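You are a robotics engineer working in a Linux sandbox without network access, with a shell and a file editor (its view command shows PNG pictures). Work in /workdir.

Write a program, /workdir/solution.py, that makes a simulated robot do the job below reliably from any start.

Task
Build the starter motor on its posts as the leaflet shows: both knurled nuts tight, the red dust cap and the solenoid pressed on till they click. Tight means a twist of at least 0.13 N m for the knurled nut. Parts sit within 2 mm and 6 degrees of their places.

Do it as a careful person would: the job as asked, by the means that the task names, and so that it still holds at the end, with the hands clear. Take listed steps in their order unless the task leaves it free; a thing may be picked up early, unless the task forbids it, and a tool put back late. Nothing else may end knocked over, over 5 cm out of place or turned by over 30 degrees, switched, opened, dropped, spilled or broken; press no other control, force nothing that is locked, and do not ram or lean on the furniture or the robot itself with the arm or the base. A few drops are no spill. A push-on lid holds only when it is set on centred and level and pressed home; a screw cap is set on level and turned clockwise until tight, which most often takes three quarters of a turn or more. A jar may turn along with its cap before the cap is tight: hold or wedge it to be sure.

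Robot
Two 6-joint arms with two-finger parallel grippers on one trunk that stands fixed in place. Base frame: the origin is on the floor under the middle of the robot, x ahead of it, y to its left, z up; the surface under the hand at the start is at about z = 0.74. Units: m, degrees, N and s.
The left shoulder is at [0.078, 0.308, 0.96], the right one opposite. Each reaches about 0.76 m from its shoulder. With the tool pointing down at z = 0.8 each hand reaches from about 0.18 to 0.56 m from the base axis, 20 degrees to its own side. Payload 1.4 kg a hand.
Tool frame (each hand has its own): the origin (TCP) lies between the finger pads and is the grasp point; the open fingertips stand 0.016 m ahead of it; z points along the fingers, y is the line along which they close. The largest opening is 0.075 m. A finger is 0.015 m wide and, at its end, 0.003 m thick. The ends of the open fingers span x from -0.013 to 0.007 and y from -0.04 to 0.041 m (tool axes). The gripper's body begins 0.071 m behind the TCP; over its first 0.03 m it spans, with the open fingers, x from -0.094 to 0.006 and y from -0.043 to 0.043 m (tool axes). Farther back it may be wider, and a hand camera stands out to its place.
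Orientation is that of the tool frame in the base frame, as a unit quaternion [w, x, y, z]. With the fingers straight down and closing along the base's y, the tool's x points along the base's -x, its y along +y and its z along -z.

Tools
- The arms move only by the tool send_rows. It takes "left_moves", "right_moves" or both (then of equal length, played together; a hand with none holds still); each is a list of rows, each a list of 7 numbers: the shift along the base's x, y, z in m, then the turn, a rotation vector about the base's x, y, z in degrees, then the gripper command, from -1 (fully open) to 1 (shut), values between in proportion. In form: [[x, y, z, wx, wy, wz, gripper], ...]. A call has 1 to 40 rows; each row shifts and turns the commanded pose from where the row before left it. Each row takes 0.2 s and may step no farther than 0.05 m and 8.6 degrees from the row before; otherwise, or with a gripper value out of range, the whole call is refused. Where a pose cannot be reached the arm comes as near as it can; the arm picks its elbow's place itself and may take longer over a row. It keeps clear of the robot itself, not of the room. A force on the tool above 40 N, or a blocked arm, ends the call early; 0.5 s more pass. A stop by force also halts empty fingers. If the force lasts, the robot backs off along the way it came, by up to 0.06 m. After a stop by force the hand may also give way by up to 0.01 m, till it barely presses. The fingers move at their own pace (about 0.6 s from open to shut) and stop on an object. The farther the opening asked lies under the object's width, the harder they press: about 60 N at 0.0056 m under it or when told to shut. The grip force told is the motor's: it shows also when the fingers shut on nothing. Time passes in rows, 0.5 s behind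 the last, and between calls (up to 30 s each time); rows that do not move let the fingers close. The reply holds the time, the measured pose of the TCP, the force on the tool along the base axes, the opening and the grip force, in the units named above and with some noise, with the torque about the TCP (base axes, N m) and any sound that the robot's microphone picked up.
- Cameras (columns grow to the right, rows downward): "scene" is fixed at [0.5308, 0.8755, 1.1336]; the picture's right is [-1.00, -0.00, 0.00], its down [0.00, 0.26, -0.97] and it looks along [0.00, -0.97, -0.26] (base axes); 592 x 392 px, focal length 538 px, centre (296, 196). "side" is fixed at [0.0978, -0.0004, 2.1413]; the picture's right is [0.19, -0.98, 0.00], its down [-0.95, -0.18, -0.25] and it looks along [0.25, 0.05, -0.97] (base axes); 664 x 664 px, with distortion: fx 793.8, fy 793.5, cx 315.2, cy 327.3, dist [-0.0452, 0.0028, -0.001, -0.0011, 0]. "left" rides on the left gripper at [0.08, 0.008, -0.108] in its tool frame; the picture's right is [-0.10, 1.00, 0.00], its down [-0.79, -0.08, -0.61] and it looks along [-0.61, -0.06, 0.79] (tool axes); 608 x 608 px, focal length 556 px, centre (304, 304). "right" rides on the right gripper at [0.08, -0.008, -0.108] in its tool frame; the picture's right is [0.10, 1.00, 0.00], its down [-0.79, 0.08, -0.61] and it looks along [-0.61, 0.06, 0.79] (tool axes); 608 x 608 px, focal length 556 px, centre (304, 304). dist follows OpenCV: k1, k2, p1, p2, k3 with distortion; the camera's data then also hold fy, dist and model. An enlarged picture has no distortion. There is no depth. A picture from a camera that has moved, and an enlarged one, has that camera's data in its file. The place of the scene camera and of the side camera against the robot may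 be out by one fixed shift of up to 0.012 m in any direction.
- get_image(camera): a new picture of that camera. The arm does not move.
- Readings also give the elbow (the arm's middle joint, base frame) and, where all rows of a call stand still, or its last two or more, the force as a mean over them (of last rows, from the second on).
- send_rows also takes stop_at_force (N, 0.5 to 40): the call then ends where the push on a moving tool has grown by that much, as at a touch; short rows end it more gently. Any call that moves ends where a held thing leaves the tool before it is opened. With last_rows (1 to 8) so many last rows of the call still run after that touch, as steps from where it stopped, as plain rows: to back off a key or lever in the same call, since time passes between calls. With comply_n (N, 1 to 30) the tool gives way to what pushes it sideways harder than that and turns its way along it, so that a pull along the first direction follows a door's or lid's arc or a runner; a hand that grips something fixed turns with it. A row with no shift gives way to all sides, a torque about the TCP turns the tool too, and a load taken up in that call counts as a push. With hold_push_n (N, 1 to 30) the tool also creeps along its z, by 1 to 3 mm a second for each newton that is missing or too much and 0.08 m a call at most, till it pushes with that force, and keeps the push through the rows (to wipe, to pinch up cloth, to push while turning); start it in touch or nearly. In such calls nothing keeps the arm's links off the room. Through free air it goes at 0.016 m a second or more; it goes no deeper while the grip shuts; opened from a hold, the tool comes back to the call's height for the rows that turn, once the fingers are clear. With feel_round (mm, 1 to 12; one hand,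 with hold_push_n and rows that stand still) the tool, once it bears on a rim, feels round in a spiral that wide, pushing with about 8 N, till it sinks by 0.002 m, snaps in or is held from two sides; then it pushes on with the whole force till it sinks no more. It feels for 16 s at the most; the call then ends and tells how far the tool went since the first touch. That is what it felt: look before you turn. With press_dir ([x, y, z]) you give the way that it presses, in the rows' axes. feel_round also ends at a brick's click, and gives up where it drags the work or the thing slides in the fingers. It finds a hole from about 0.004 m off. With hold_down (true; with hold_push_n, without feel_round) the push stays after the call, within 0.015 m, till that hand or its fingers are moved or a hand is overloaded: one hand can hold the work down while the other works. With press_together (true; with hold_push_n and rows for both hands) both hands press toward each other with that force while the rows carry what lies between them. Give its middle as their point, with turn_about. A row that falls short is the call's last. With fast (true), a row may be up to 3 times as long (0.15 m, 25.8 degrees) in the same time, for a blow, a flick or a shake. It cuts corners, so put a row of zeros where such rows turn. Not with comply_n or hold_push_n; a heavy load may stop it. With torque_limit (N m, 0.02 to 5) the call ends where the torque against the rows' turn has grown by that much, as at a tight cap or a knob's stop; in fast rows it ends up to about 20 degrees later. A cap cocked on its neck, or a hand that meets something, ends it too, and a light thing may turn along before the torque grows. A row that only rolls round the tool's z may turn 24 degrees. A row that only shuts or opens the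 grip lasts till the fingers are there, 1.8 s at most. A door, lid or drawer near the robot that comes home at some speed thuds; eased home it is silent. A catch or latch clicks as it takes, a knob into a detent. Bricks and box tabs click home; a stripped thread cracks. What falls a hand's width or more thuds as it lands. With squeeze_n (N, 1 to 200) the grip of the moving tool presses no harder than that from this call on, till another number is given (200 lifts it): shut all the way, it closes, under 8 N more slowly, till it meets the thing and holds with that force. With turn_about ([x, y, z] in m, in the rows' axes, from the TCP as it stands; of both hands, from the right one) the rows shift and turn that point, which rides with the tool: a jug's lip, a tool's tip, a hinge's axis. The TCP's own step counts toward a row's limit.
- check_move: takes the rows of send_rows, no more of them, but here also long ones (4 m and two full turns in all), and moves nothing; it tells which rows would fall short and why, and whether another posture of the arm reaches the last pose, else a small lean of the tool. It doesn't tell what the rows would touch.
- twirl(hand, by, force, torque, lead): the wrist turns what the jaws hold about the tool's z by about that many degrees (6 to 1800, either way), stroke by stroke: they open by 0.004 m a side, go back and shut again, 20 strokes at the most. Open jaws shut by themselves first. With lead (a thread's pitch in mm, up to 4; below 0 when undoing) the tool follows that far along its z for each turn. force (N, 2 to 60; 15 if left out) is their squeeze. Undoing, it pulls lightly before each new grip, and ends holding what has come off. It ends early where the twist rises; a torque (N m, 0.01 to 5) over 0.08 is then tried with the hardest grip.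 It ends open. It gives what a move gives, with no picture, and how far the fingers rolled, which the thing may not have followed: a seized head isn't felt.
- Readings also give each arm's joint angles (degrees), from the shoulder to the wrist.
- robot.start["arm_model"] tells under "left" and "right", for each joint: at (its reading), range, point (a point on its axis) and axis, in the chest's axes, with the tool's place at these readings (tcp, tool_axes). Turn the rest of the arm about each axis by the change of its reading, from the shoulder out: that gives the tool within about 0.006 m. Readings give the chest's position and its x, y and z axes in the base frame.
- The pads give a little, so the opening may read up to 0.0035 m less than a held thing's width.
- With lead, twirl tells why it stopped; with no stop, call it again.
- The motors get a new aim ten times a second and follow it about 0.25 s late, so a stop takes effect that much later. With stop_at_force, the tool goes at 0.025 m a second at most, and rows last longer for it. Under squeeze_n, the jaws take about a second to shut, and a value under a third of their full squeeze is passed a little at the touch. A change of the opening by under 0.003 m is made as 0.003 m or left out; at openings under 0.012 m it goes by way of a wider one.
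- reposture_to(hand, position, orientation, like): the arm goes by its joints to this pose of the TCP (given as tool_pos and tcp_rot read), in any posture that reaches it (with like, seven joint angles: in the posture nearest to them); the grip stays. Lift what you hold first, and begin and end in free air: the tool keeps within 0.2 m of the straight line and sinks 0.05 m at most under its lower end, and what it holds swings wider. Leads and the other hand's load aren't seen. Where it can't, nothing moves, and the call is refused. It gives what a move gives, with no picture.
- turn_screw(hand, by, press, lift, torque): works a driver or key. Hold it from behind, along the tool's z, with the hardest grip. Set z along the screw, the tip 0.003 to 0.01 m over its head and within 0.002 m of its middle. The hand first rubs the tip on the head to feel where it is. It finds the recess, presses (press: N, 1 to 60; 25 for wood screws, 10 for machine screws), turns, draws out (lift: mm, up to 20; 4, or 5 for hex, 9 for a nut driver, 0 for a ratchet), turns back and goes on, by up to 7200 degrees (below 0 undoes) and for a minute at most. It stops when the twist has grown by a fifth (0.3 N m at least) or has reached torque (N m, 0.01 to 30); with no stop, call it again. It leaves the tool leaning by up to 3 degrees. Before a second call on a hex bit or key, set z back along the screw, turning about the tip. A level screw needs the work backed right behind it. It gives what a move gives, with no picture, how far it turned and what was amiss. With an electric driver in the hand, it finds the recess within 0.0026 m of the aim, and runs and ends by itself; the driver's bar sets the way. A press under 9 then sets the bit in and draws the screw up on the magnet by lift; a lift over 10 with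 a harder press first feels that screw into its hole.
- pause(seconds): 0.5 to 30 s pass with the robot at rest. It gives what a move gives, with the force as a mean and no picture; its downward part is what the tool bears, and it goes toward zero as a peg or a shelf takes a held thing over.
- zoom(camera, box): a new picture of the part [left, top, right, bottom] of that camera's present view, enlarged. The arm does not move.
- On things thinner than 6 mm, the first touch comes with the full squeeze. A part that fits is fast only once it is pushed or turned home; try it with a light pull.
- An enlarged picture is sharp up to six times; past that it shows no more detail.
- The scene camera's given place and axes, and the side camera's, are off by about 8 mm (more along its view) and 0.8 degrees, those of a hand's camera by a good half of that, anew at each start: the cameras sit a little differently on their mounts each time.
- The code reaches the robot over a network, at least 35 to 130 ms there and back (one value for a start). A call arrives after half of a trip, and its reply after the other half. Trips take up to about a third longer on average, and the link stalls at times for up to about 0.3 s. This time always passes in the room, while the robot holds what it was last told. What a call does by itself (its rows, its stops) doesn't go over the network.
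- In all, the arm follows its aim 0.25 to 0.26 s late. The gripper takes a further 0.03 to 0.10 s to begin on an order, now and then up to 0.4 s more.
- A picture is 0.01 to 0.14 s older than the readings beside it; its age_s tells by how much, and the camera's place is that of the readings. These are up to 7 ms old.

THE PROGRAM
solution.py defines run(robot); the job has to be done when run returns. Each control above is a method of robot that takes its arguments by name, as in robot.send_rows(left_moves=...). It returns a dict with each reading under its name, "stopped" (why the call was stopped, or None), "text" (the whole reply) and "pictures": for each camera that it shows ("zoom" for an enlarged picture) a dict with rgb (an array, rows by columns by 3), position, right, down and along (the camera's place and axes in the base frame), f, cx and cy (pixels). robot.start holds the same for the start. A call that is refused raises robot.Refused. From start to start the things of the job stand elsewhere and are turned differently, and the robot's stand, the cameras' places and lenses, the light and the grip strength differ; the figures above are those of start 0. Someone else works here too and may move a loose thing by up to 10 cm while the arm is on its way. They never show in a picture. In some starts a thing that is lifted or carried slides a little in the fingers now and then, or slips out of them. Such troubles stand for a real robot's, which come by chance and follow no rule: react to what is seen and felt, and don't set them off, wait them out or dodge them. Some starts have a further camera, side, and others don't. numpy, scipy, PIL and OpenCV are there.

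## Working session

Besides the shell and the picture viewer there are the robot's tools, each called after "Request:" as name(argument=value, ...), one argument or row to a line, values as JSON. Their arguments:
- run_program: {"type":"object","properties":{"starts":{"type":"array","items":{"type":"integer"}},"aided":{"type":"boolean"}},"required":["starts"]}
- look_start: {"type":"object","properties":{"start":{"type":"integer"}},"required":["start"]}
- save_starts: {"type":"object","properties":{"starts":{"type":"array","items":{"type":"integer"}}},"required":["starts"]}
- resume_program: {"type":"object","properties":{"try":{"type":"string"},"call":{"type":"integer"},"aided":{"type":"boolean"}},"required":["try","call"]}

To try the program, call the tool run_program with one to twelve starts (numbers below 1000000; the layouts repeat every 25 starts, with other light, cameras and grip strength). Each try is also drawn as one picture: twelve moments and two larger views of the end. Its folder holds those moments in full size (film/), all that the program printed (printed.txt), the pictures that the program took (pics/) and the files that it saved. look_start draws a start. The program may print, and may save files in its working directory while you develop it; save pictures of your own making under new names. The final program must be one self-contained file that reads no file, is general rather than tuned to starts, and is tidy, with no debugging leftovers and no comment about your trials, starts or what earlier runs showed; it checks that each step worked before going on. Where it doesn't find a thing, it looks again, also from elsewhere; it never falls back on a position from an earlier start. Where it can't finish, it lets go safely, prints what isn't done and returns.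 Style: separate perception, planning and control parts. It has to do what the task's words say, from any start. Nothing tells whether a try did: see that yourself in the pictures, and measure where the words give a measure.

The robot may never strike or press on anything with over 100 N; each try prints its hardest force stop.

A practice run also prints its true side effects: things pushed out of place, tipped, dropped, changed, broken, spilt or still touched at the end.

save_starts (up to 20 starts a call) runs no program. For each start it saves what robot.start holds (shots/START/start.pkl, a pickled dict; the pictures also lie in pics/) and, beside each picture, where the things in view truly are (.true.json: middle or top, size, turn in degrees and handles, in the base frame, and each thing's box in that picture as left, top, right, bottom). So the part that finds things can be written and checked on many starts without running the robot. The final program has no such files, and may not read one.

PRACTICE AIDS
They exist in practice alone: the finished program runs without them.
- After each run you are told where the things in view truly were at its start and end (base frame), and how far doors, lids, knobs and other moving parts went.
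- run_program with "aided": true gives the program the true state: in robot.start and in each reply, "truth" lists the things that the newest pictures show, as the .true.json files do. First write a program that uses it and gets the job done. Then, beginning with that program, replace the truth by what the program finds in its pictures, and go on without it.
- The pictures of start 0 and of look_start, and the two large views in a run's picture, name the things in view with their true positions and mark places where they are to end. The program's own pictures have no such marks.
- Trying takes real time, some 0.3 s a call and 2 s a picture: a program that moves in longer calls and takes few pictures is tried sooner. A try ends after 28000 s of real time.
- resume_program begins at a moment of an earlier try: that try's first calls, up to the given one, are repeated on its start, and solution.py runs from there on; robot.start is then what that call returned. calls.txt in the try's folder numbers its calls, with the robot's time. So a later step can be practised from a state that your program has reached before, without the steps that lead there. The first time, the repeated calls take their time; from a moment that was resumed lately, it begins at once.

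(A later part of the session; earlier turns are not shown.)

```bash
cd /workdir; cat src/p_job.py src/j_arms.py
```

```text
from o_insertion import *

ATTEMPTS = 10
NUT_STEPS = [step for step in STEPS if step.kind is NUT]


class Job:
    """Builds the motor step by step, and tries again where something goes wrong."""

    def __init__(self, robot):
        self.robot = robot
        self.calibration = Calibration(robot.start)
        self.world = World(self.calibration.bench())
        self.rig = Rig(robot, self.calibration)
        self.sight = Sight(robot, self.rig, self.calibration, self.world)
        self.mover = Mover(self.rig, self.calibration, self.world)
        self.scout = Scout(self)
        self.last_seen, self.nuts_tight = {}, False

    def holder(self):
        return next((hand for hand in HANDS if self.rig.arms[hand].load), None)

    def way_to_fetch(self, step):
        """The first move for the handiest loose part of a step's kind, or else for another that is in its way."""
        world = self.world
        things = [thing for thing in world.loose if thing.kind is step.kind]
        things = [thing for thing in things if world.on_motor(thing.middle)] or things

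        def cheapest(tight):
            plans = [next_transfer(Site(Setting(world, thing), thing.T, tight=tight), step) for thing in things]
            return min(plans, key=lambda plan: plan[1])[0]

        transfer = cheapest(False)
        if transfer is None and not world.on_motor(things[0].middle) and things[0].score > CLEAR_CREDIT:
            transfer = clearing_move(world, things[0], step) or cheapest(True)
        if transfer is None:
            world.doubt(things[0])
            raise Lost(step.kind, things[0].middle, "can't be gripped where it seems to lie")
        return transfer

    def plan(self, step, direct):
        """The next move toward doing a step. Unless it may be direct, a held part is set down first."""
        if hand := self.holder():
            here = InHand(self.world, hand, self.rig.arms[hand].load)
            transfer = (here.setting.thing.kind is step.kind and next_transfer(here, step, direct)[0]) or way_down(here)
            if transfer is None:
                raise Stuck(f"there is no way to set the {here.setting.thing.kind.name} down")
        else:
            transfer = self.way_to_fetch(step)
        note("==", kind=transfer.target.thing.kind.name, hand=transfer.hand, cost=round(transfer.cost, 1), tilt=transfer.target.grips.tilt[transfer.give.index], lift=transfer.give.lift, direct=bool(transfer.target.step))
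        return transfer

    def perform(self, skill):
        """Runs a skill. The pose of the hand at which one has failed is shunned from then on."""
        try:
            return skill.run()
        except Stuck:
            self.world.failed_tools.append((skill.hand, skill.planned))
            raise

    def look_at_seat(self, step):
        """Views of a step's seat from both hands, from places chosen for that."""
        seat, kind, views = self.world.seat(step), step.kind, []
        points = apply(seat, np.array([heading(a) * kind.shape.girth * 0.8 + EZ * kind.height for a in range(0, 360, 45)]))
        for hand in HANDS:
            def preference(lines):
                length = np.linalg.norm(lines, axis=1)
                return 4 * length + np.abs(lines[:, 2] / length + 0.7) + lines[:, 1] / length * SIDE[hand]

            self.mover.park(other(hand))
            if self.mover.look_from(hand, points, (0.2, 0.25, 0.31), preference, self.world.motor()):
                views += self.sight.motor_views([hand], points.mean(0))
        return views

    def check_seat(self, step, views):
        """Books a part as built if the views show it on its seat, and as loose if they show it near there."""
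        world, kind, seat = self.world, step.kind, self.world.seat(step)
        if kind is NUT:
            seat = shifted(seat, EZ * (NutInsertion.THREAD - step.seat[2]) * MM)
        for again in (False, True):
            views = self.look_at_seat(step) if again or not views else views
            fit = self.sight.measure_seated(kind, seat, views)
            seen = any(view.anchored for view in views) and fit.score > 0.45 + 0.1 * (kind is PLANET) and credit_for(kind, fit, views, world.motor()) > 0.25
            note("after", views, [(kind.shape, fit.seen_at), (world.motor_shape(), [world.bench] * 2)], fit=fit, moved=motion_between(seat, fit.T, seat[:3, 3]), anchors=np.array([v.anchor_score for v in views]), paint=round(painted(kind, fit, views, world.motor()), 2))
            if seen and is_seated(kind, fit.T, seat):
                world.built.append(Thing(kind, inv(world.bench) @ (fit.T if kind in LOOSELY_SEATED else seat)))
                return True
        if seen:
            world.loose.append(Thing(kind, fit.T))
        else:
            self.last_seen[kind] = seat[:3, 3]
        return False

    def recover(self, trouble):
        """Takes both hands back into free air after a trouble."""
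        note("TROUBLE", trouble=trouble)
        if isinstance(trouble, Lost):
            self.last_seen[trouble.kind] = trouble.where
        for hand, arm in self.rig.arms.items():
            try:
                if arm.grip > 0.99 and not arm.load:
                    self.rig.let_go(hand, arm.width + 10 * MM)
                self.mover.back_out(hand)
            except Stuck as further:
                self.recover(further)

    def is_missing(self, kind):
        known = self.world.built + self.world.loose + [arm.load for arm in self.rig.arms.values() if arm.load]
        return sum(thing.kind is kind for thing in known) < sum(step.kind is kind for step in STEPS)

    def find_again(self, step):
        """Looks for a lost part. Tells whether it has turned up on its seat."""
        where = self.last_seen.pop(step.kind, None)
        if where is not None and np.linalg.norm((where - self.world.seat(step)[:3, 3])[:2]) < 0.03 and where[2] > self.world.seat(step)[2, 3] + MM:
            loose = len(self.world.loose)
            if self.check_seat(step, []):
                return True
            if len(self.world.loose) > loose:
                return False
        self.scout.search(step.kind, where)
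        return False

    def build(self, step):
        """Puts a part on its seat, by way of the board where it has to be gripped anew."""
        kind, world, failures = step.kind, self.world, 0
        world.failed_tools = []
        for _ in range(ATTEMPTS):
            try:
                for lost in [lost for lost in self.last_seen if lost is not kind]:
                    self.scout.search(lost, self.last_seen.pop(lost))
                if self.is_missing(kind) and self.find_again(step):
                    return
                transfer = self.plan(step, direct=failures < 2)
                if not self.holder():
                    failures = 0
                    self.perform(Picking(self, transfer))
                if transfer.target.step is None:
                    self.perform(SettingDown(self, transfer))
                elif self.check_seat(step, self.perform(INSERTIONS.get(kind, Insertion)(self, transfer))):
                    return
            except Stuck as trouble:
                failures += 1
                self.recover(trouble)
        raise Stuck(f"the {kind.name} could not be put in its place")

    def tighten(self):
        """Runs both nuts down before either is pulled tight, so that the bracket stays level."""
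        far, near = zip(NUT_STEPS, [thing for thing in self.world.built if thing.kind is NUT])
        for (step, nut), tight in ((far, False), (near, True), (far, True)):
            for attempt in range(4):
                try:
                    Tightening(self, step, nut).run(tight)
                    break
                except Stuck as trouble:
                    self.recover(trouble)
            else:
                raise Stuck("a nut could not be tightened")
        self.nuts_tight = True

    def prepare(self):
        self.scout.calibrate(view_of(self.robot.start["pictures"]["scene"]))
        self.scout.survey([step.kind for step in STEPS])

    def assemble(self):
        for step in STEPS[len(self.world.built):]:
            self.build(step)
            if step is NUT_STEPS[-1]:
                self.tighten()

    def stand_clear(self):
        """Sets down whatever is still held, and parks both hands."""
        for _ in range(4):
            try:
                if hand := self.holder():
                    transfer = way_down(InHand(self.world, hand, self.rig.arms[hand].load))
                    if transfer:
                        self.perform(SettingDown(self, transfer))
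                for hand in HANDS:
                    self.mover.rise(hand)
                return
            except Stuck as trouble:
                self.recover(trouble)

    def left_to_do(self):
        return [f"fit the {step.kind.name}" for step in STEPS[len(self.world.built):]] + ["tighten the nuts"] * (not self.nuts_tight)


def run(robot):
    job = Job(robot)
    try:
        job.prepare()
        job.assemble()
    except Stuck as trouble:
        print(f"Stopped, since {trouble}. Not done: {', '.join(job.left_to_do())}.")
    else:
        print("The starter motor is built.")
    job.stand_clear()
from f_calibration import *
from i_routes import *

FRICTION = np.array([0.16, 0.48, 0.36, 0.25, 0.28, 0.22])
STIFFNESS = np.radians([75, 70, 75, 10.5, 10.5, 10.5])
STEP_SCATTER = np.array([0.16, 0.10, 0.11, 0.10, 0.09, 0.08])
BLOCKING_STRAIN = np.array([1.3, 1.8, 2.0, 4.0, 3.5, 3.0])
JOINT_SETS = np.array(list(itertools.product((False, True), repeat=6))[1:])
SHOULDER_JOINT = np.eye(6)[1]


class Stuck(Exception):
    """Something that was tried did not work out."""


class BadGrip(Stuck):
    """A part can't be put in its place as the hand holds it."""


class Lost(Stuck):
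    """A part has left the hand or the place where it was."""

    def __init__(self, kind, where, how):
        super().__init__(f"the {kind.name} {how}")
        self.kind, self.where = kind, where


def grip_value(opening):
    return float(np.clip(1 - 2 * opening / FULL_OPENING, -1, 1))


class Arm:
    """One arm: what it was told, what it reads, and what it holds.

    Each joint trails its aim by a bias and by its friction, on the side given by way. The orders sent lie beyond
    the aims by what the joints give under a force: the load's weight, less any push. lash tells on which side of its
    play the first joint lies. fix takes the calibrated tool pose to the true one as last seen near here. exit lists
    the points through which the tool gets back into free air."""

    def __init__(self, hand, reply):
        self.hand, self.grip, self.load = hand, -1.0, None
        self.q = joint_reading(reply, hand)
        self.aim, self.told, self.way = self.q.copy(), self.q.copy(), np.zeros(6)
        self.bias, self.friction = np.zeros(6), FRICTION.copy()
        self.lash, self.fix, self.push, self.astray, self.exit = 0.0, np.eye(4), 0.0, False, []
        self.free_twists = []
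        self.read(reply)

    def read(self, reply, passing=()):
        q = joint_reading(reply, self.hand)
        first = [self.q[0], *(p[0] for p in passing if abs(p[0] - q[0]) > 0.8), q[0]]
        for change in np.diff(first):
            self.lash = float(np.clip(self.lash + change * (abs(change) > 0.04) / USUAL_PLAY, -1, 1))
        self.q, self.width = q, reply[self.hand + "_width"]

    def hold(self, load):
        self.load, self.push, self.bias = load, 0.0, self.bias * (self.weight < 0.3)

    @property
    def weight(self):
        return self.load.kind.grams * 9.81e-3 if self.load else 0.0

    @property
    def posture(self):
        return Posture(self.hand, self.q, self.lash)

    @property
    def strain(self):
        """By how many degrees each joint is held back from its aim, beyond what is usual."""
        return self.aim - self.q - self.bias - self.way * self.friction

    @property
    def blocked(self):
        return bool((np.abs(self.strain) > BLOCKING_STRAIN).any())

    def learn_trail(self, before):
        """Learns from how the joints have come to rest after a move through free air."""
        surprise = np.clip(self.strain, -0.8, 0.8) * (np.abs(self.q - before) > 0.15)
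        self.bias = np.clip(self.bias + 0.3 * surprise, -1.5, 1.5)
        self.friction = np.clip(self.friction + 0.17 * surprise * self.way, 0.5 * FRICTION, 2.2 * FRICTION)

    def give(self, q, force):
        """By how many degrees the joints give way to a force on the middle of what the hand holds."""
        point = apply(arm_chain(self.hand, q)[0], self.load.middle if self.load else EZ * 0.012)
        return np.degrees(force @ jacobian(self.hand, q, point)[:3]) / STIFFNESS

    def order_for(self, aim):
        return aim + self.give(aim, EZ * (self.weight - self.push))

    def slack_aim(self):
        """An aim that urges the joints on less, so that a jolt leaves the arm where it is."""
        way, self.way = self.way, np.zeros(6)
        return self.aim - way * 0.7 * FRICTION

    def aims_along(self, joints):
        """Aims that take the joints through some angles. Joints that needn't move keep their aims."""
        aim, anchor, aims = self.aim.copy(), self.q.copy(), []
        for q in joints:
            moved = np.abs(q - anchor) > 0.1
            self.way[moved], anchor[moved] = np.sign(q - anchor)[moved], q[moved]
            aim[moved] = (q + self.bias + self.way * self.friction)[moved]
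            aims.append(aim.copy())
        return aims

    def aim_after(self, step):
        """The aim for a small step of some joints. A joint that goes on the same way is always urged further."""
        way = np.sign(step)
        change = self.q + step + self.bias + way * self.friction - self.aim
        change = way * np.maximum(way * change, np.maximum(0.6 * np.abs(step), 0.12))
        self.way = np.where(step != 0, way, self.way)
        return self.aim + change


class Rig:
    """Moves the arms, in true coordinates."""

    def __init__(self, robot, calibration):
        self.robot, self.calibration, self.reply = robot, calibration, robot.start
        self.arms, self.heard = {hand: Arm(hand, robot.start) for hand in HANDS}, ""

    def tool(self, hand):
        arm = self.arms[hand]
        return arm.fix @ self.calibration.tool(arm.posture)

    def joints(self, hand):
        return self.arms[hand].q + self.calibration.offsets(hand, self.arms[hand].q)

    def readings_at(self, hand, joints, lash=0.0):
        return np.array([q - self.calibration.offsets(hand, q, lash) for q in joints])

    def bodies(self, hand):
        """A hand as shapes, with what it holds."""
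        arm, tool = self.arms[hand], self.tool(hand)
        held = [(arm.load.kind.shape, tool @ arm.load.T)] if arm.load else []
        return gripper_bodies(tool, arm.width) + held

    def take_reply(self, reply, aims=None):
        self.reply = reply
        for hand, arm in self.arms.items():
            arm.read(reply, (aims or {}).get(hand, ()))

    def rebase(self, hand):
        arm = self.arms[hand]
        arm.told, arm.way, arm.push, arm.astray = arm.q.copy(), np.zeros(6), 0.0, True
        arm.aim = arm.q - arm.give(arm.q, EZ * arm.weight)

    def resync(self, hand):
        """Gives an arm in free air its order anew, whole, after a move that fell short left that order in doubt."""
        arm = self.arms[hand]
        arm.aim, arm.way = arm.q.copy(), np.zeros(6)
        order = arm.order_for(arm.aim)
        tool = arm_chain(hand, order, AS_READ)[0]
        try:
            self.take_reply(self.robot.reposture_to(hand=hand, position=tool[:3, 3].tolist(), like=np.insert(order, 2, 0).tolist(),
                                                    orientation=np.roll(Rotation.from_matrix(tool[:3, :3]).as_quat(), 1).tolist()))
            arm.told, arm.bias, arm.astray = order, np.zeros(6), False
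        except self.robot.Refused:
            arm.aim = arm.told - arm.give(arm.q, EZ * arm.weight)

    def play(self, aims, pace=1.0, rest=0, free=False, grip=None, **options):
        """Takes the arms through their lists of aims together.

        rest is the number of still rows after the move, and grip their grip; free says that nothing is touched."""
        before = {hand: self.arms[hand].q for hand in aims}
        rows = {}
        for hand, corners in aims.items():
            arm = self.arms[hand]
            tools, orders = [arm_chain(hand, arm.told)[0]], [arm.order_for(aim) for aim in corners]
            for a, b in zip([arm.told, *orders], orders):
                tools += joint_steps(hand, a, b, 0.048 * pace, 8.4 * pace)[1]
            tools = inv(ARM_STANDS[hand]) @ np.array(tools)
            rows[hand] = [[*(b[:3, 3] - a[:3, 3]).tolist(), *np.degrees(rotvec(b[:3, :3] @ a[:3, :3].T)).tolist(), arm.grip]
                          for a, b in zip(tools, tools[1:])]
            arm.aim, arm.told = corners[-1], orders[-1]
        count = max(map(len, rows.values())) + rest
        for hand in rows:
            self.arms[hand].grip = self.arms[hand].grip if grip is None else grip
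            rows[hand] += [[0.0] * 6 + [self.arms[hand].grip]] * (count - len(rows[hand]))
        for first in range(0, count, 40):
            try:
                reply = self.robot.send_rows(**{hand + "_moves": rows[hand][first:first + 40] for hand in rows}, **options)
            except self.robot.Refused as refusal:
                reply = {**self.reply, "stopped": str(refusal), "heard": ""}
            trouble = reply["stopped"] or any(words in reply["text"] for words in ("out of reach", "leant on"))
            self.heard += reply.get("heard") or ""
            self.take_reply(reply, aims if trouble or first + 40 >= count else None)
            for hand, arm in self.arms.items():
                lost = arm.load if arm.load and arm.width < max(0.35 * arm.load.width, arm.load.width - 9 * MM) else None
                if lost or (hand in aims and arm.load and "left the tool" in str(trouble)):
                    lost, arm.load = arm.load, None
                    self.rebase(hand)
                    raise Lost(lost.kind, apply(self.tool(hand), lost.middle), "has left the hand")
            if trouble:
                for hand in aims:
                    self.rebase(hand)
                note("stopped", text=[line for line in reply["text"].split("\n") if "stopped" in line or "out of reach" in line or "leant" in line])
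                raise Stuck("a move was cut short")
        for hand in aims if free else ():
            if not self.arms[hand].blocked:
                self.arms[hand].learn_trail(before[hand])

    def travel(self, paths, pace=1.0):
        """Follows paths of true joint angles through free air."""
        for hand in paths:
            self.arms[hand].fix, self.arms[hand].exit = np.eye(4), []
            if self.arms[hand].astray:
                self.resync(hand)
        self.play({hand: self.arms[hand].aims_along(self.readings_at(hand, path)) for hand, path in paths.items()}, pace, rest=2, free=True)

    def motor_angles(self, hand, tools):
        """The readings at which the tool is at some true poses."""
        arm = self.arms[hand]
        joints = solve_joints(hand, inv(arm.fix) @ np.array(tools))[0]
        lash = np.clip(arm.lash + (joints[-1, 0] - self.joints(hand)[0]) / USUAL_PLAY, -1, 1)
        return np.clip(self.readings_at(hand, joints, lash), JOINT_LOW - 1, JOINT_HIGH + 1)

    def follow(self, hand, tools, **options):
        self.play({hand: self.arms[hand].aims_along(self.motor_angles(hand, tools))}, **options)

    def go_straight(self, hand, goal, stride=0.02, **options):
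        """Moves the tool along a line, by a stride a row."""
        start = self.tool(hand)
        distance, angle = gap(start, goal)
        shares = np.linspace(0, 1, int(max(distance / stride, angle / 6)) + 2)[1:]
        self.follow(hand, [blend(start, goal, s) for s in shares], **options)

    def step_joints(self, hand, step, **options):
        self.play({hand: [self.arms[hand].aim_after(step)]}, **options)

    def miss(self, hand, goal, point, tolerances):
        """How far a point of the tool is from where a goal pose has it, and the tool's turn, in tolerances."""
        tool = self.tool(hand)
        return motion_between(tool, goal, apply(tool, point)) / in_metres(tolerances)

    def is_within(self, hand, goal, point, tolerances):
        x, y, z, *turns = self.miss(hand, goal, point, tolerances)
        return max(math.hypot(x, y), abs(z), np.linalg.norm(turns)) < 1

    def settle(self, hand, goal, point, tolerances, tries=5):
        """Brings the tool to a pose within tolerances (mm and degrees, base axes), moving as few joints as it can."""
        for _ in range(tries):
            if self.is_within(hand, goal, point, tolerances):
                return True
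            arm = self.arms[hand]
            rates = jacobian(hand, self.joints(hand), apply(self.calibration.tool(arm.posture), point))
            step = surest_step(rates / in_metres(tolerances)[:, None], self.miss(hand, goal, point, tolerances), arm.way)
            self.step_joints(hand, step, rest=1 + int(np.abs(step).max() > 0.6), free=True)
            if arm.blocked:
                note("blocked", strain=arm.strain)
                raise Stuck("the hand has met something")
        return self.is_within(hand, goal, point, tolerances)

    def set_opening(self, hand, opening):
        self.arms[hand].grip = grip_value(opening)
        self.play({hand: [self.arms[hand].aim]})

    def let_go(self, hand, opening):
        arm = self.arms[hand]
        arm.hold(None)
        arm.grip = grip_value(opening)
        self.play({hand: [arm.slack_aim()]}, rest=1)

    def shut(self, hand, squeeze):
        self.play({hand: [self.arms[hand].slack_aim()]}, rest=1, grip=1.0, squeeze_n=squeeze)


def in_metres(tolerances):
    return np.r_[np.array(tolerances[:3]) * MM, np.radians(tolerances[3:])]


def surest_step(rates, miss, way):
    """The step of the joints that is likeliest to end near the goal, given how each joint that moves will scatter."""
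    options = []
    for joints in JOINT_SETS:
        used, step = rates[:, joints], np.zeros(6)
        step[joints] = np.linalg.solve(used.T @ used + 0.3 * np.eye(joints.sum()), used.T @ miss)
        scatter = rates * joints * (STEP_SCATTER + 0.04 * (step * way <= 0) + 0.04 * np.abs(step))
        spread, left = scatter @ scatter.T + 0.25 * np.eye(6), miss - rates @ step
        if np.abs(step[joints]).min() > 0.06 or joints.all():
            options.append((left @ np.linalg.solve(spread, left) + np.linalg.slogdet(spread)[1], step))
    return min(options, key=lambda option: option[0])[1]
```

```bash
cd /workdir; cat src/k_sight.py src/g_world.py
```

```text
from j_arms import *


def other(hand):
    return HANDS[1 - HANDS.index(hand)]


def is_seated(kind, T, seat):
    x, y, z, *_ = motion_between(seat, T, seat[:3, 3]) / MM
    if kind in (FRAME, BRUSH_PLATE) and abs(wrap(yaw_of(T[:3, 0]) - yaw_of(seat[:3, 0]), kind.period)) > 5.5:
        return False
    return math.hypot(x, y) < 2.3 and z < 1.7 and angle_between(T[:3, 2], EZ) < 4.5


def fit_part(kind, start, views, prior, occluders, slack, pivot=None, expected=None, most=600):
    """Fits a part that is seen from near by. However they are turned, a planet is fitted tooth for tooth, and the
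    field frame by its label."""
    pivot, expected = kind.shape.middle if pivot is None else pivot, start if expected is None else expected

    def refit(shape, T, motion):
        return fit_pose(shape, T @ motion, views, prior, occluders, 1.0, apply(inv(motion), pivot), expected @ motion, most)

    fit = fit_pose(kind.shape, start, views, prior, occluders, slack, pivot, expected, most)
    if kind is PLANET:
        motions = spins(np.arange(3) * TOOTH_PITCH / 3)
        return max((refit(TOOTHED_PLANET, T, motion) for T in (fit.T, start) for motion in motions), key=lambda fit: fit.score)
    if kind is FRAME and fit.score > 0.4:
        by, flip, _ = label_turn(fit, views, occluders)
        if by or flip:
            return refit(kind.shape, fit.T, pose(turn(EZ, by)) @ (end_for_end(kind) if flip else np.eye(4)))
    return fit


class Sight:
    """Takes pictures with the hands' cameras and measures in them."""

    def __init__(self, robot, rig, calibration, world):
        self.robot, self.rig, self.calibration, self.world = robot, rig, calibration, world
        self.lenses, self.balances = {hand: view_of(robot.start["pictures"][hand]) for hand in HANDS}, {}

    def would_show(self, hand, tool, width, thing):
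        """The share of a loose part that a hand's camera would see from a pose."""
        lens = self.lenses[hand]
        view = View(lens.rgb, lens.f, lens.centre, tool @ self.calibration.mount(hand))
        points = apply(thing.T, thing.kind.shape.skin[::len(thing.kind.shape.skin) // 60 + 1])
        occluders = self.world.bodies(without=thing) + gripper_bodies(tool, width)
        return (view.shows(view.project(points), 25) & ~hidden(view.eye, points, occluders)).mean()

    def picture(self, hand, around=None, radius=0.0):
        """A view from a hand's camera, enlarged to a radius round a point where that gains much."""
        camera = self.calibration.camera(self.rig.arms[hand].posture)
        lens, picture = self.lenses[hand], None
        if around is not None:
            whole = View(lens.rgb, lens.f, lens.centre, camera)
            half = max(radius / whole.pixel_size(around), lens.size.min() / 8)
            if half < 0.36 * lens.size.min():
                middle = np.clip(whole.project(around), half, lens.size - half)
                picture = self.robot.zoom(camera=hand, box=np.r_[middle - half, middle + half].tolist())["pictures"]["zoom"]
        if picture is None:
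            picture = self.robot.get_image(camera=hand)["pictures"][hand]
        view = view_of(picture, self.calibration.camera(self.rig.arms[hand].posture))
        view.posture, view.balance = self.rig.arms[hand].posture, self.balances.get(hand)
        view.doubt_point = view.eye + view.camera[:3, 2] * 0.15 if around is None else around
        view.doubt = self.calibration.doubt(view.posture, view.doubt_point)
        view.hands = self.hands(hand)
        return view

    def hands(self, hand):
        """The hands as far as they can hide things from the camera of one of them."""
        return [body for side in (hand, other(hand)) for body in self.rig.bodies(side)[:3]] + [(CAMERA_BODY, self.rig.tool(other(hand)))]

    def loads(self):
        return [body for hand in HANDS for body in self.rig.bodies(hand)[3:]]

    def learn_fingers(self, hand, view):
        camera = self.calibration.mount(hand)
        fit = fit_fingers(View(view.rgb, view.f, view.centre, camera), self.rig.arms[hand].width,
                          1 + 2.5 * self.calibration.mount_spread(hand))
        return fit.score > 0.7 and self.calibration.learn_mount(hand, camera, fit)

    def search_housing(self, view):
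        """Finds the housing in a view though it may be far from where it is expected."""
        bench, starts = self.calibration.bench(), []
        middle = apply(bench, HOUSING.middle)
        reach = min(6 + 3 * math.sqrt(self.calibration.doubt(view.posture, middle).diagonal()[:3].max()) / MM, 80)
        for roll, scale in itertools.product((-5, -2.5, 0, 2.5, 5), (0.9, 0.95, 1, 1.05, 1.1)) if reach > 15 else [(0, 1)]:
            T = shifted(turned_about(bench, turn(middle - view.eye, roll), middle), (middle - view.eye) * (scale - 1))
            merit, shift = slide_search(HOUSING, T, view, reach, grain=1.5, most=200)
            starts.append((merit, swung(T, view, shift, apply(T, HOUSING.middle))))
        starts.sort(key=lambda start: -start[0])
        fit = max((fit_pose(HOUSING, T, [view], stiffness(30, 6), slack=5) for _, T in starts[:3]), key=lambda fit: fit.score)
        return fit_pose(HOUSING, fit.T, [view], stiffness(30, 6), slack=1, most=1200)

    def learn_housing(self, view):
        """Calibrates with a view of the bare housing. Tells whether it showed the housing well."""
        self.place(view, sure=True)
        if len(seen_edges(HOUSING, self.calibration.bench(), view)[0]) < 250:
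            return False
        fit = self.search_housing(view)
        note("housing", hand=view.posture.hand, fit=fit, moved=motion_between(self.calibration.bench(), fit.T, fit.point))
        return fit.score > 0.55 and fit.count > 250 and self.calibration.learn_bench(view, fit)

    def learn_board(self, view):
        """Calibrates with the edges of the board that a view shows: first those of its colour, then all."""
        self.place(view, sure=True)
        bench = self.calibration.bench()
        occluders = [(HOUSING, bench)]
        points = seen_edges(BOARD_TOP, bench, view, occluders)[0]
        if len(points) < 25:
            return False
        blue = cv2.resize(paint_map(view, "board") // 2 + 60, tuple(view.size.tolist()))
        coloured = View(np.dstack([blue] * 3), view.f, view.centre, view.camera)
        coloured.hands = view.hands
        fit = fit_pose(BOARD_TOP, bench, [coloured], stiffness(10, 1.5), occluders, 9, points.mean(0), finest=2)
        fit = fit_pose(BOARD_TOP, fit.T, [view], stiffness(30, 6), occluders, 1.5, points.mean(0))
        note("board", hand=view.posture.hand, fit=fit, moved=motion_between(bench, fit.T, fit.point))
        return fit.score > 0.6 and self.calibration.learn_bench(view, fit)

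    def place(self, view, sure=False):
        """Gives a view, taken with the hand open, the pose that the calibration now makes of its posture."""
        view.camera = self.calibration.camera(view.posture)
        view.doubt_point = view.eye + view.camera[:3, 2] * 0.3
        view.doubt = np.zeros((6, 6)) if sure else self.calibration.doubt(view.posture, view.doubt_point)
        view.hands = gripper_bodies(self.calibration.tool(view.posture), FULL_OPENING) + view.hands[3:]

    def anchor(self, view, without=None):
        """Corrects a view's pose, and with it its hand's, by where it shows the motor. Tells whether it could."""
        world, shape, arm = self.world, self.world.motor_shape(without), self.rig.arms[view.posture.hand]
        doubt, view.doubt = view.doubt, np.zeros((6, 6))
        pivot = apply(inv(world.bench), view.doubt_point)
        occluders = self.loads() + [thing.body for thing in world.loose] + world.fixtures
        unsure = [thing for thing in world.built if thing.kind in LOOSELY_SEATED] + [without] * bool(without)
        occluders += [(thing.kind.shape, world.bench @ thing.T) for thing in unsure]
        expected = inv(arm.fix) @ world.bench
        _, shift = slide_search(shape, expected, view, 5, occluders, grain=0.5, most=400)
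        start = swung(expected, view, shift, view.doubt_point)
        fit = fit_pose(shape, start, [view], np.linalg.inv(4 * doubt), occluders, 1.5, pivot, world.bench, most=1200)
        view.anchored = fit.score > 0.52 and fit.count > 80
        view.doubt = fit.covariance(view.doubt_point) if view.anchored else doubt
        if view.anchored:
            arm.fix = world.bench @ inv(fit.T)
        view.camera, view.hands = arm.fix @ view.camera, self.hands(view.posture.hand)
        view.anchor_score = fit.score
        return view.anchored

    def follow_motor(self, view):
        """Looks for the motor farther afield, in case the board has slid. Tells whether it was found."""
        world, shape, starts = self.world, self.world.motor_shape(), []
        for yaw in range(-12, 13, 3):
            T = world.bench @ pose(turn(EZ, yaw))
            merit, shift = slide_search(shape, T, view, 45, self.loads(), grain=1.0, most=300)
            starts.append((merit, slid(T, view, shift, view.doubt_point, level=True)))
        starts.sort(key=lambda start: -start[0])
        fit = max((fit_pose(shape, T, [view], stiffness((10, 10, 0.1), (0.05, 0.05, 4)), self.loads(), 4) for _, T in starts[:3]),
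                  key=lambda fit: fit.score)
        note("motor", [view], [(shape, fit.seen_at)], fit=fit, moved=motion_between(world.bench, fit.T, world.bench[:3, 3]))
        found = fit.score > max(0.5, view.anchor_score + 0.15) and fit.count > 150
        if found:
            world.slide_board(pose(turn(EZ, yaw_of(fit.T[:3, 0])), [*fit.T[:2, 3], world.bench[2, 3]]))
        return found

    def motor_views(self, hands, point, without=None):
        """Views of a point of the motor, placed by the motor itself, less a part whose place is in doubt."""
        views = [self.picture(hand, point, 0.07) for hand in hands]
        if not any([self.anchor(view, without) for view in views]) and any(self.follow_motor(view) for view in views[::-1]):
            for view in views:
                self.anchor(view, without)
        return views

    def measure_load(self, hand, views, steady):
        """Measures how a part lies in the hand. Unless it has been steady since the last look, it may have slid far."""
        load, tool = self.rig.arms[hand].load, self.rig.tool(hand)
        kind, expected, pads = load.kind, tool @ load.T, apply(tool, EZ * 10 * MM)
        occluders = self.world.motor()
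        prior = stiffness((2, 0.7, 2), (1.5, 4, 2.5), tool[:3, :3])

        def fit(start):
            return fit_part(kind, start, views, prior, occluders, 2.0, apply(inv(start), pads), most=900)

        def merit(found):
            return found.score - 0.004 * angle_between(found.T[:3, 2], expected[:3, 2]) - 4 * gap(found.T, expected)[0]

        best = fit(expected)
        if not steady and kind in (CARRIER, BRUSH_PLATE):
            turned = max(map(fit, best.T @ spins(wrap(np.arange(12, kind.period, 12), kind.period))), key=lambda found: found.score)
            best, expected = (turned, turned.T) if turned.score > best.score + 0.03 else (best, expected)
        if not steady or best.score < load.score - 0.1:
            shifts = np.array([(x, 0, z) for x in range(-12, 13, 2) for z in range(-10, 19, 2)]) @ tool[:3, :3].T * MM
            poses = poses_near(expected, pads, shifts, [turn(tool[:3, 1], a) for a in range(-24, 25, 4)])
            for start in likeliest_poses(kind.shape, poses, views, occluders, 1.2):
                if gap(start, best.T)[0] > 2 * MM or angle_between(start[:3, 2], best.T[:3, 2]) > 3:
                    best = max(best, fit(start), key=lambda found: merit(found) + 0.03 * (found is best))
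        return best

    def measure_seated(self, kind, seat, views):
        """Measures a part that should be on its seat but may have stuck above it, have tipped or have turned."""
        occluders = self.loads() + self.world.motor()
        middle = apply(seat, kind.shape.middle)

        def fit(start):
            return fit_part(kind, start, views, stiffness((1, 1, 2), (2.5, 2.5, 8)), occluders, 1.5)

        def merit(found):
            return found.score * min(found.count / 60, 1) - 8 * gap(found.T, seat)[0] - 0.003 * angle_between(found.T[:3, 2], EZ)

        starts = [shifted(seat, EZ * up * MM) for up in (0, 3, 6, 10)]
        starts += [seat @ pose(turn(EZ, a)) for a in range(-45, 61, 15) if a and kind in (CARRIER, BRUSH_PLATE)]
        best = max(map(fit, starts), key=merit)
        if best.score < 0.62 or gap(best.T, seat)[0] > 1.5 * MM:
            shifts = np.array(list(itertools.product(range(-6, 7, 2), range(-6, 7, 2), range(0, 15, 2)))) * MM
            turns = [np.eye(3)] + [turn(heading(a), tilt) for tilt in (7, 14) for a in range(0, 360, 45)]
            poses = poses_near(shifted(seat, EZ * 4 * MM), middle + EZ * 4 * MM, shifts - EZ * 4 * MM, turns)
            best = max(best, *map(fit, likeliest_poses(kind.shape, poses, views, occluders, 1.2)), key=merit)
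        return best

    def measure_nut(self, nut, views):
        """Measures how high a nut is on its stud. It may have gone down since it was last seen."""
        T, occluders = self.world.bench @ nut.T, self.world.motor(without=nut)
        return max((fit_pose(NUT.shape, shifted(T, -EZ * down * MM), views, stiffness((0.3, 0.3, 2), 1), occluders, 1.0)
                    for down in (0, 1.5, 3, 4.5, 6)), key=lambda fit: fit.score)

    def measure_built(self, thing, views, turns):
        """Measures anew a part of the motor that has play, and may have made one of some turns."""
        occluders = self.loads() + self.world.motor(without=thing)
        prior = stiffness(0.3, (0.3, 0.3, 4) if thing.kind is CARRIER else (1.5, 1.5, 4))
        fit = max((fit_pose(thing.kind.shape, start, views, prior, occluders, 1.2, EZ * 10 * MM, most=900)
                   for start in self.world.bench @ thing.T @ spins(turns)), key=lambda fit: fit.score)
        if fit.score > 0.45 and fit.count > 40:
            self.world.move_built(thing, inv(self.world.bench) @ fit.T)

    def measure_thing(self, thing, view, reach):
        """Measures a loose part that may be off by reach (mm), as it lies on the ground."""
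        shape = thing.kind.shape
        occluders = self.loads() + self.world.bodies(without=thing)
        _, shift = slide_search(shape, thing.T, view, reach, occluders, grain=0.5, most=300)
        start = swung(thing.T, view, shift, thing.middle)
        prior = stiffness((4, 4, 0.7), (3, 3, 6))
        return fit_part(thing.kind, start, [view], prior, occluders, 2.5, expected=thing.T, most=900)
from b_kinematics import *
from d_parts import *

ROOMY = 14 * MM
TABLE_ENDS = -0.635, 0.65
LOOSELY_SEATED = (PINION, FORK, CARRIER, PLANET, ARMATURE, PLUNGER, SPRING)
MOUNT = Shape([box(20, 140, -420, 420, 790, 870, "black")]
              + [Tube(65, 870, 1010, "black", at=(60, k * 300)) for k in (-1, 1)])


class Thing:
    """A part, where it was last seen."""

    def __init__(self, kind, T, score=1.0):
        self.kind, self.T, self.score = kind, T, score

    @property
    def body(self):
        return self.kind.shape, self.T

    @property
    def middle(self):
        return apply(self.T, self.kind.shape.middle)


class World:
    """What is known of the work place, in the base frame."""

    def __init__(self, bench):
        self.bench = bench
        self.loose, self.built, self.leaflet, self.unseen, self.failed_tools, self.doubted = [], [], None, [], [], []
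        self._shape = [], HOUSING

    @property
    def fixtures(self):
        return [(HOLDERS, self.bench), (MOUNT, np.eye(4))] + [(LEAFLET, self.leaflet)] * (self.leaflet is not None) + self.unseen

    @property
    def board(self):
        return apply(self.bench, BOARD_MIDDLE)[:2]

    @property
    def board_top(self):
        return self.bench[2, 3] + BOARD_MIDDLE[2]

    def on_board(self, points, beyond=0.0):
        return (np.abs((points[..., :2] - self.board) @ self.bench[:2, :2]) < BOARD_HALF + beyond).all(-1)

    def ground(self, points, beyond=0.0):
        return self.board_top - BOARD_THICKNESS * ~self.on_board(points, beyond)

    def on_motor(self, point):
        x, y, z = apply(inv(self.bench), point) / MM
        return abs(x) < 65 and -85 < y < 35 and z > 25

    def doubt(self, thing):
        """Forgets a loose part. It takes a clear sight to find it in the same place again."""
        self.loose.remove(thing)
        self.doubted.append(thing)

    def is_doubted(self, thing):
        return any(some.kind is thing.kind and np.linalg.norm(some.middle - thing.middle) < 20 * MM for some in self.doubted)

    def slide_board(self, bench):
        """Moves the board, with all that stands on it, so that the bench comes to a new pose."""
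        change = bench @ inv(self.bench)
        for thing in self.loose:
            if self.on_board(thing.middle):
                thing.T = change @ thing.T
        self.bench = bench

    def motor(self, without=None):
        return [(HOUSING, self.bench)] + [(thing.kind.shape, self.bench @ thing.T) for thing in self.built if thing is not without]

    def built_part(self, kind):
        return next(thing for thing in self.built if thing.kind is kind)

    def count_built(self, kind):
        return sum(thing.kind is kind for thing in self.built)

    def move_built(self, thing, T):
        """Gives a part of the motor a new pose in the bench frame. The carrier takes its planets along."""
        for rider in self.built:
            if thing.kind is CARRIER and rider.kind is PLANET:
                rider.T = T @ inv(thing.T) @ rider.T
        thing.T = T

    def drift(self, step, height):
        """How far the base of a step has taken the step's axis sideways, at a height (mm)."""
        if step.base is None:
            return np.zeros(3)
        ideal = seat_pose(next(s for s in STEPS if s.kind is step.base))
        point = np.r_[step.seat[:2], height] * MM
        return self.bench[:3, :3] @ (apply(self.built_part(step.base).T @ inv(ideal), point) - point) * [1, 1, 0]

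    def seat(self, step):
        return shifted(self.bench @ seat_pose(step), self.drift(step, step.seat[2]) * step.gates[-1].on_base)

    def leaning(self, step, seat):
        """A seat's pose, tipped as its step's part is when the hand brings it."""
        axis = cross(seat[:3, 3] - self.bench[:3, 3], EZ)
        return turned_about(seat, turn(axis, step.lean), seat[:3, 3]) if step.lean else seat

    def motor_shape(self, without=None):
        """The housing and what is built on it, less the parts that sit loosely, as one shape in the bench frame."""
        firm = [thing for thing in self.built if thing.kind not in LOOSELY_SEATED and thing is not without]
        key = [thing.T.tobytes() for thing in firm]
        if self._shape[0] != key:
            solids = [solid.placed(upright(thing.T, thing.kind.shape.middle)) for thing in firm for solid in thing.kind.shape.solids]
            self._shape = key, Shape(HOUSING.solids + solids, slot=SLOT)
        return self._shape[1]

    def bodies(self, without=None):
        return self.motor(without) + [thing.body for thing in self.loose if thing is not without] + self.fixtures

    def obstacles(self, without=None):
        return Obstacles(self.bodies(without), self.board_top)


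def box_distance(*sides):
    outside = np.sqrt(sum(np.maximum(side, 0) ** 2 for side in sides))
    return outside + np.minimum(functools.reduce(np.maximum, sides), 0)


def gripper_distance(points, shut, opened):
    """Distance of points (tool frame) from the gripper, with all that its fingers sweep between two openings."""
    x, y, z = points[..., 0] / MM, np.abs(points[..., 1]) / MM, points[..., 2] / MM
    front, back, thick = (np.interp(z, FINGER_SECTIONS[::-1, 0], FINGER_SECTIONS[::-1, k]) for k in (1, 2, 3))
    finger = box_distance(np.maximum(x - front, 0.75 * (back - x)),
                          np.maximum(shut / MM / 2 - y, y - opened / MM / 2 - thick), np.abs(z + 27.5) - 43.5)
    body = box_distance(np.abs(x + 44) - 51, y - 46, np.abs(z + 82.5) - 17.5)
    motor = box_distance(np.hypot(x + 44, y) - 31, np.abs(z + 150) - 55)
    camera = np.minimum(box_distance(np.hypot(x - 87, z + 122) - 17, y - 22),
                        box_distance(np.abs(x - 30) - 50, y - 12, np.abs(z + 125) - 7))
    sway = 0.028 * np.clip(5 - z, 0, 150)
    return (np.minimum(np.minimum(finger, body), np.minimum(motor, camera)) - sway) * MM


def finger_rims():
    """Points along the edges of the end of a finger, its pad at y = 0."""
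    z = np.array([16, 13.5, 11, 8, 5.5, 1, -4, -9, -14.5, -25, -36, -51.5, -71])
    front, back, thick = (np.interp(z, FINGER_SECTIONS[::-1, 0], FINGER_SECTIONS[::-1, k]) for k in (1, 2, 3))
    return np.vstack([np.c_[x, y, z] for x in (front, back) for y in (0 * z, thick)] + [[0, 0, 16], [0, 2.7, 16]]) * MM


FINGER_RIMS = finger_rims()
BODY_CORNERS = np.array([(x, k * y, z) for k in (-1, 0, 1) for x, y, z in (
    (7, 46, -65), (-95, 46, -65), (-95, 46, -100), (89, 22, -105), (104, 22, -120), (85, 22, -139), (-44, 31, -200),
    (-75, 0, -200), (-13, 0, -200))]) * MM


def gripper_points(widths):
    """Corners and edges of the gripper at several openings, (n, m, 3)."""
    finger = FINGER_RIMS + np.multiply.outer(widths / 2, EY)[:, None]
    return np.concatenate([finger, finger * [1, -1, 1], np.broadcast_to(BODY_CORNERS, (len(widths), *BODY_CORNERS.shape))], 1)


def transformed(poses, points):
    return points @ poses[:, :3, :3].transpose(0, 2, 1) + poses[:, None, :3, 3]


def localized(poses, points):
    return (points - poses[:, None, :3, 3]) @ poses[:, :3, :3]


# The robot keeps these balls (x, y, z, radius in the tool frame) away from its trunk and its other arm.
HAND_BALLS = np.array([(x, k * y, z, r) for k in (-1, 1) for x, y, z, r in (
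    (-62, 43, -73, 55), (-7, 37, -62, 51), (3, 27, 16, 36), (95, 10, -130, 27), (-45, 0, -150, 48))]) * MM
WRIST_REACH = 0.118
# These cover the wrist's motors, in the frame of the link that the hand hinges on, and the end of the forearm.
WRIST_BALLS = np.array([(-52, 0, 0, 34), (-69, 0, 0, 37), (-66, 0, -26, 38), (0, -12, -74, 42), (0, 12, -74, 42)]) * MM
FOREARM_BALLS = np.array([(0, 0, -55, 42), (0, 0, -110, 42)]) * MM


def wrist_balls(hand, tools):
    """Centres (n, m, 3) and radii of balls that cover an arm's wrist when its hand is at some poses."""
    q, hinges = solve_joints(hand, tools)[0], transformed(tools, WRIST_IN_TOOL[None])
    link, forearm = (ARM_STANDS[hand][:3, :3] @ Rotation.from_euler("ZY", np.c_[-SIDE[hand] * q[:, 0], pitch], degrees=True).as_matrix()
                     for pitch in (q[:, 1:4].sum(1), q[:, 1:3].sum(1) - FOREARM_BEND))
    offsets = [WRIST_BALLS[:, :3] @ link.transpose(0, 2, 1),
               FOREARM_BALLS[:, :3] @ forearm.transpose(0, 2, 1) - WRIST_LINK * link[:, None, :, 2]]
    return hinges + np.concatenate(offsets, 1), np.r_[WRIST_BALLS[:, 3], FOREARM_BALLS[:, 3]]


def wall_gap(world, tools):
    """How far a hand and its wrist stay within the ends of the table, where a wall or shelves may stand."""
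    balls = np.vstack([HAND_BALLS, [*WRIST_IN_TOOL, WRIST_REACH]])
    along = transformed(inv(world.bench) @ tools, balls[:, :3])[..., 1]
    return (np.minimum(along - TABLE_ENDS[0], TABLE_ENDS[1] - along) - balls[:, 3]).min(1)


def ground_clearance(world, tools, opened):
    """How far a hand stays from the table, the board and the walls."""
    opened, room = np.broadcast_to(opened, len(tools)), np.zeros(len(tools))
    for rows in np.array_split(np.arange(len(tools)), len(tools) // 500 + 1):
        points = transformed(tools[rows], gripper_points(opened[rows]))
        room[rows] = np.minimum((points[..., 2] - world.ground(points, 4 * MM)).min(1), wall_gap(world, tools[rows]))
    return room


class Obstacles:
    """Bodies, each a (shape, pose), that a hand has to keep clear of, and the height of the floor under them."""

    def __init__(self, bodies, floor=0.0):
        self.bodies, self.floor = bodies, floor
        self.middles = np.array([apply(T, shape.middle) for shape, T in bodies])
        self.sizes = np.array([shape.radius for shape, _ in bodies])
        self.points = np.vstack([apply(T, shape.patches()[0]) for shape, T in bodies])
        self.radii = np.concatenate([shape.patches()[1] for shape, _ in bodies])
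        self.owners = np.repeat(np.arange(len(bodies)), [len(shape.patches()[1]) for shape, _ in bodies])

    def clearance(self, tools, shut, opened, load=None, enough=ROOMY):
        """For each tool pose the least distance from the bodies, up to enough. load: shape and pose of what is held."""
        shut, opened = (np.broadcast_to(w, len(tools)) for w in (shut, opened))
        if len(tools) > 150:
            return np.concatenate([self.clearance(tools[k:k + 150], shut[k:k + 150], opened[k:k + 150], load, enough)
                                   for k in range(0, len(tools), 150)])

        def distance(points, rows=slice(None)):
            local = localized(tools[rows], points)
            d = gripper_distance(local, shut[rows, None], opened[rows, None])
            return d if load is None else np.minimum(d, load[0].hull_distance(apply(inv(load[1]), local)))

        near = np.flatnonzero((distance(self.middles) < self.sizes + enough).any(0)[self.owners])
        rough = distance(self.points[near, 0])
        least = rough.min(1, initial=enough)
        rows, columns = np.nonzero((rough - self.radii[near] < least[:, None]) & (least[:, None] > -MM))
        fine = distance(self.points[near[columns]], rows).min(1)
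        np.minimum.at(least, rows, fine)
        close = (fine < 4 * MM) & (least[rows] > -MM)
        rows, owners = rows[close], self.owners[near[columns[close]]]
        for owner in set(owners.tolist()):
            (shape, T), some = self.bodies[owner], np.unique(rows[owners == owner])
            rims = transformed(inv(T) @ tools[some], gripper_points(opened[some]))
            least[some] = np.minimum(least[some], shape.distance(rims.reshape(-1, 3)).reshape(len(some), -1).min(1))
        return least

    def tree(self):
        return KDTree(self.points.reshape(-1, 3), balanced_tree=False)

    def wrist_clearance(self, hand, tools):
        centres, radii = wrist_balls(hand, tools)
        distances = self.tree.query(centres, distance_upper_bound=0.08)[0]
        return (np.minimum(distances, centres[..., 2] - self.floor) - radii).min(1)


def trunk_gap(hand, tools):
    x, y, z = transformed(inv(ARM_STANDS[hand]) @ tools, HAND_BALLS[:, :3]).T
    return (box_distance(x - 0.139, np.abs(y) - 0.42, z - 0.87).T - HAND_BALLS[:, 3]).min(1)


def arm_balls(hand, q):
    """Centres and radii of balls that cover an arm."""
    tool, joints, axes = arm_chain(hand, q)
    links = np.vstack([np.linspace(joints[1], joints[2], 4), np.linspace(joints[2], joints[3], 5)[1:], joints[4]])
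    links = np.vstack([links, joints[4] + SIDE[hand] * axes[4] * 0.045])
    return np.vstack([links, apply(tool, HAND_BALLS[:, :3])]), np.r_[np.full(len(links), 0.062), HAND_BALLS[:, 3]]


def ball_gap(a, b):
    return (np.linalg.norm(a[0][:, None] - b[0], axis=2) - a[1][:, None] - b[1]).min()
```

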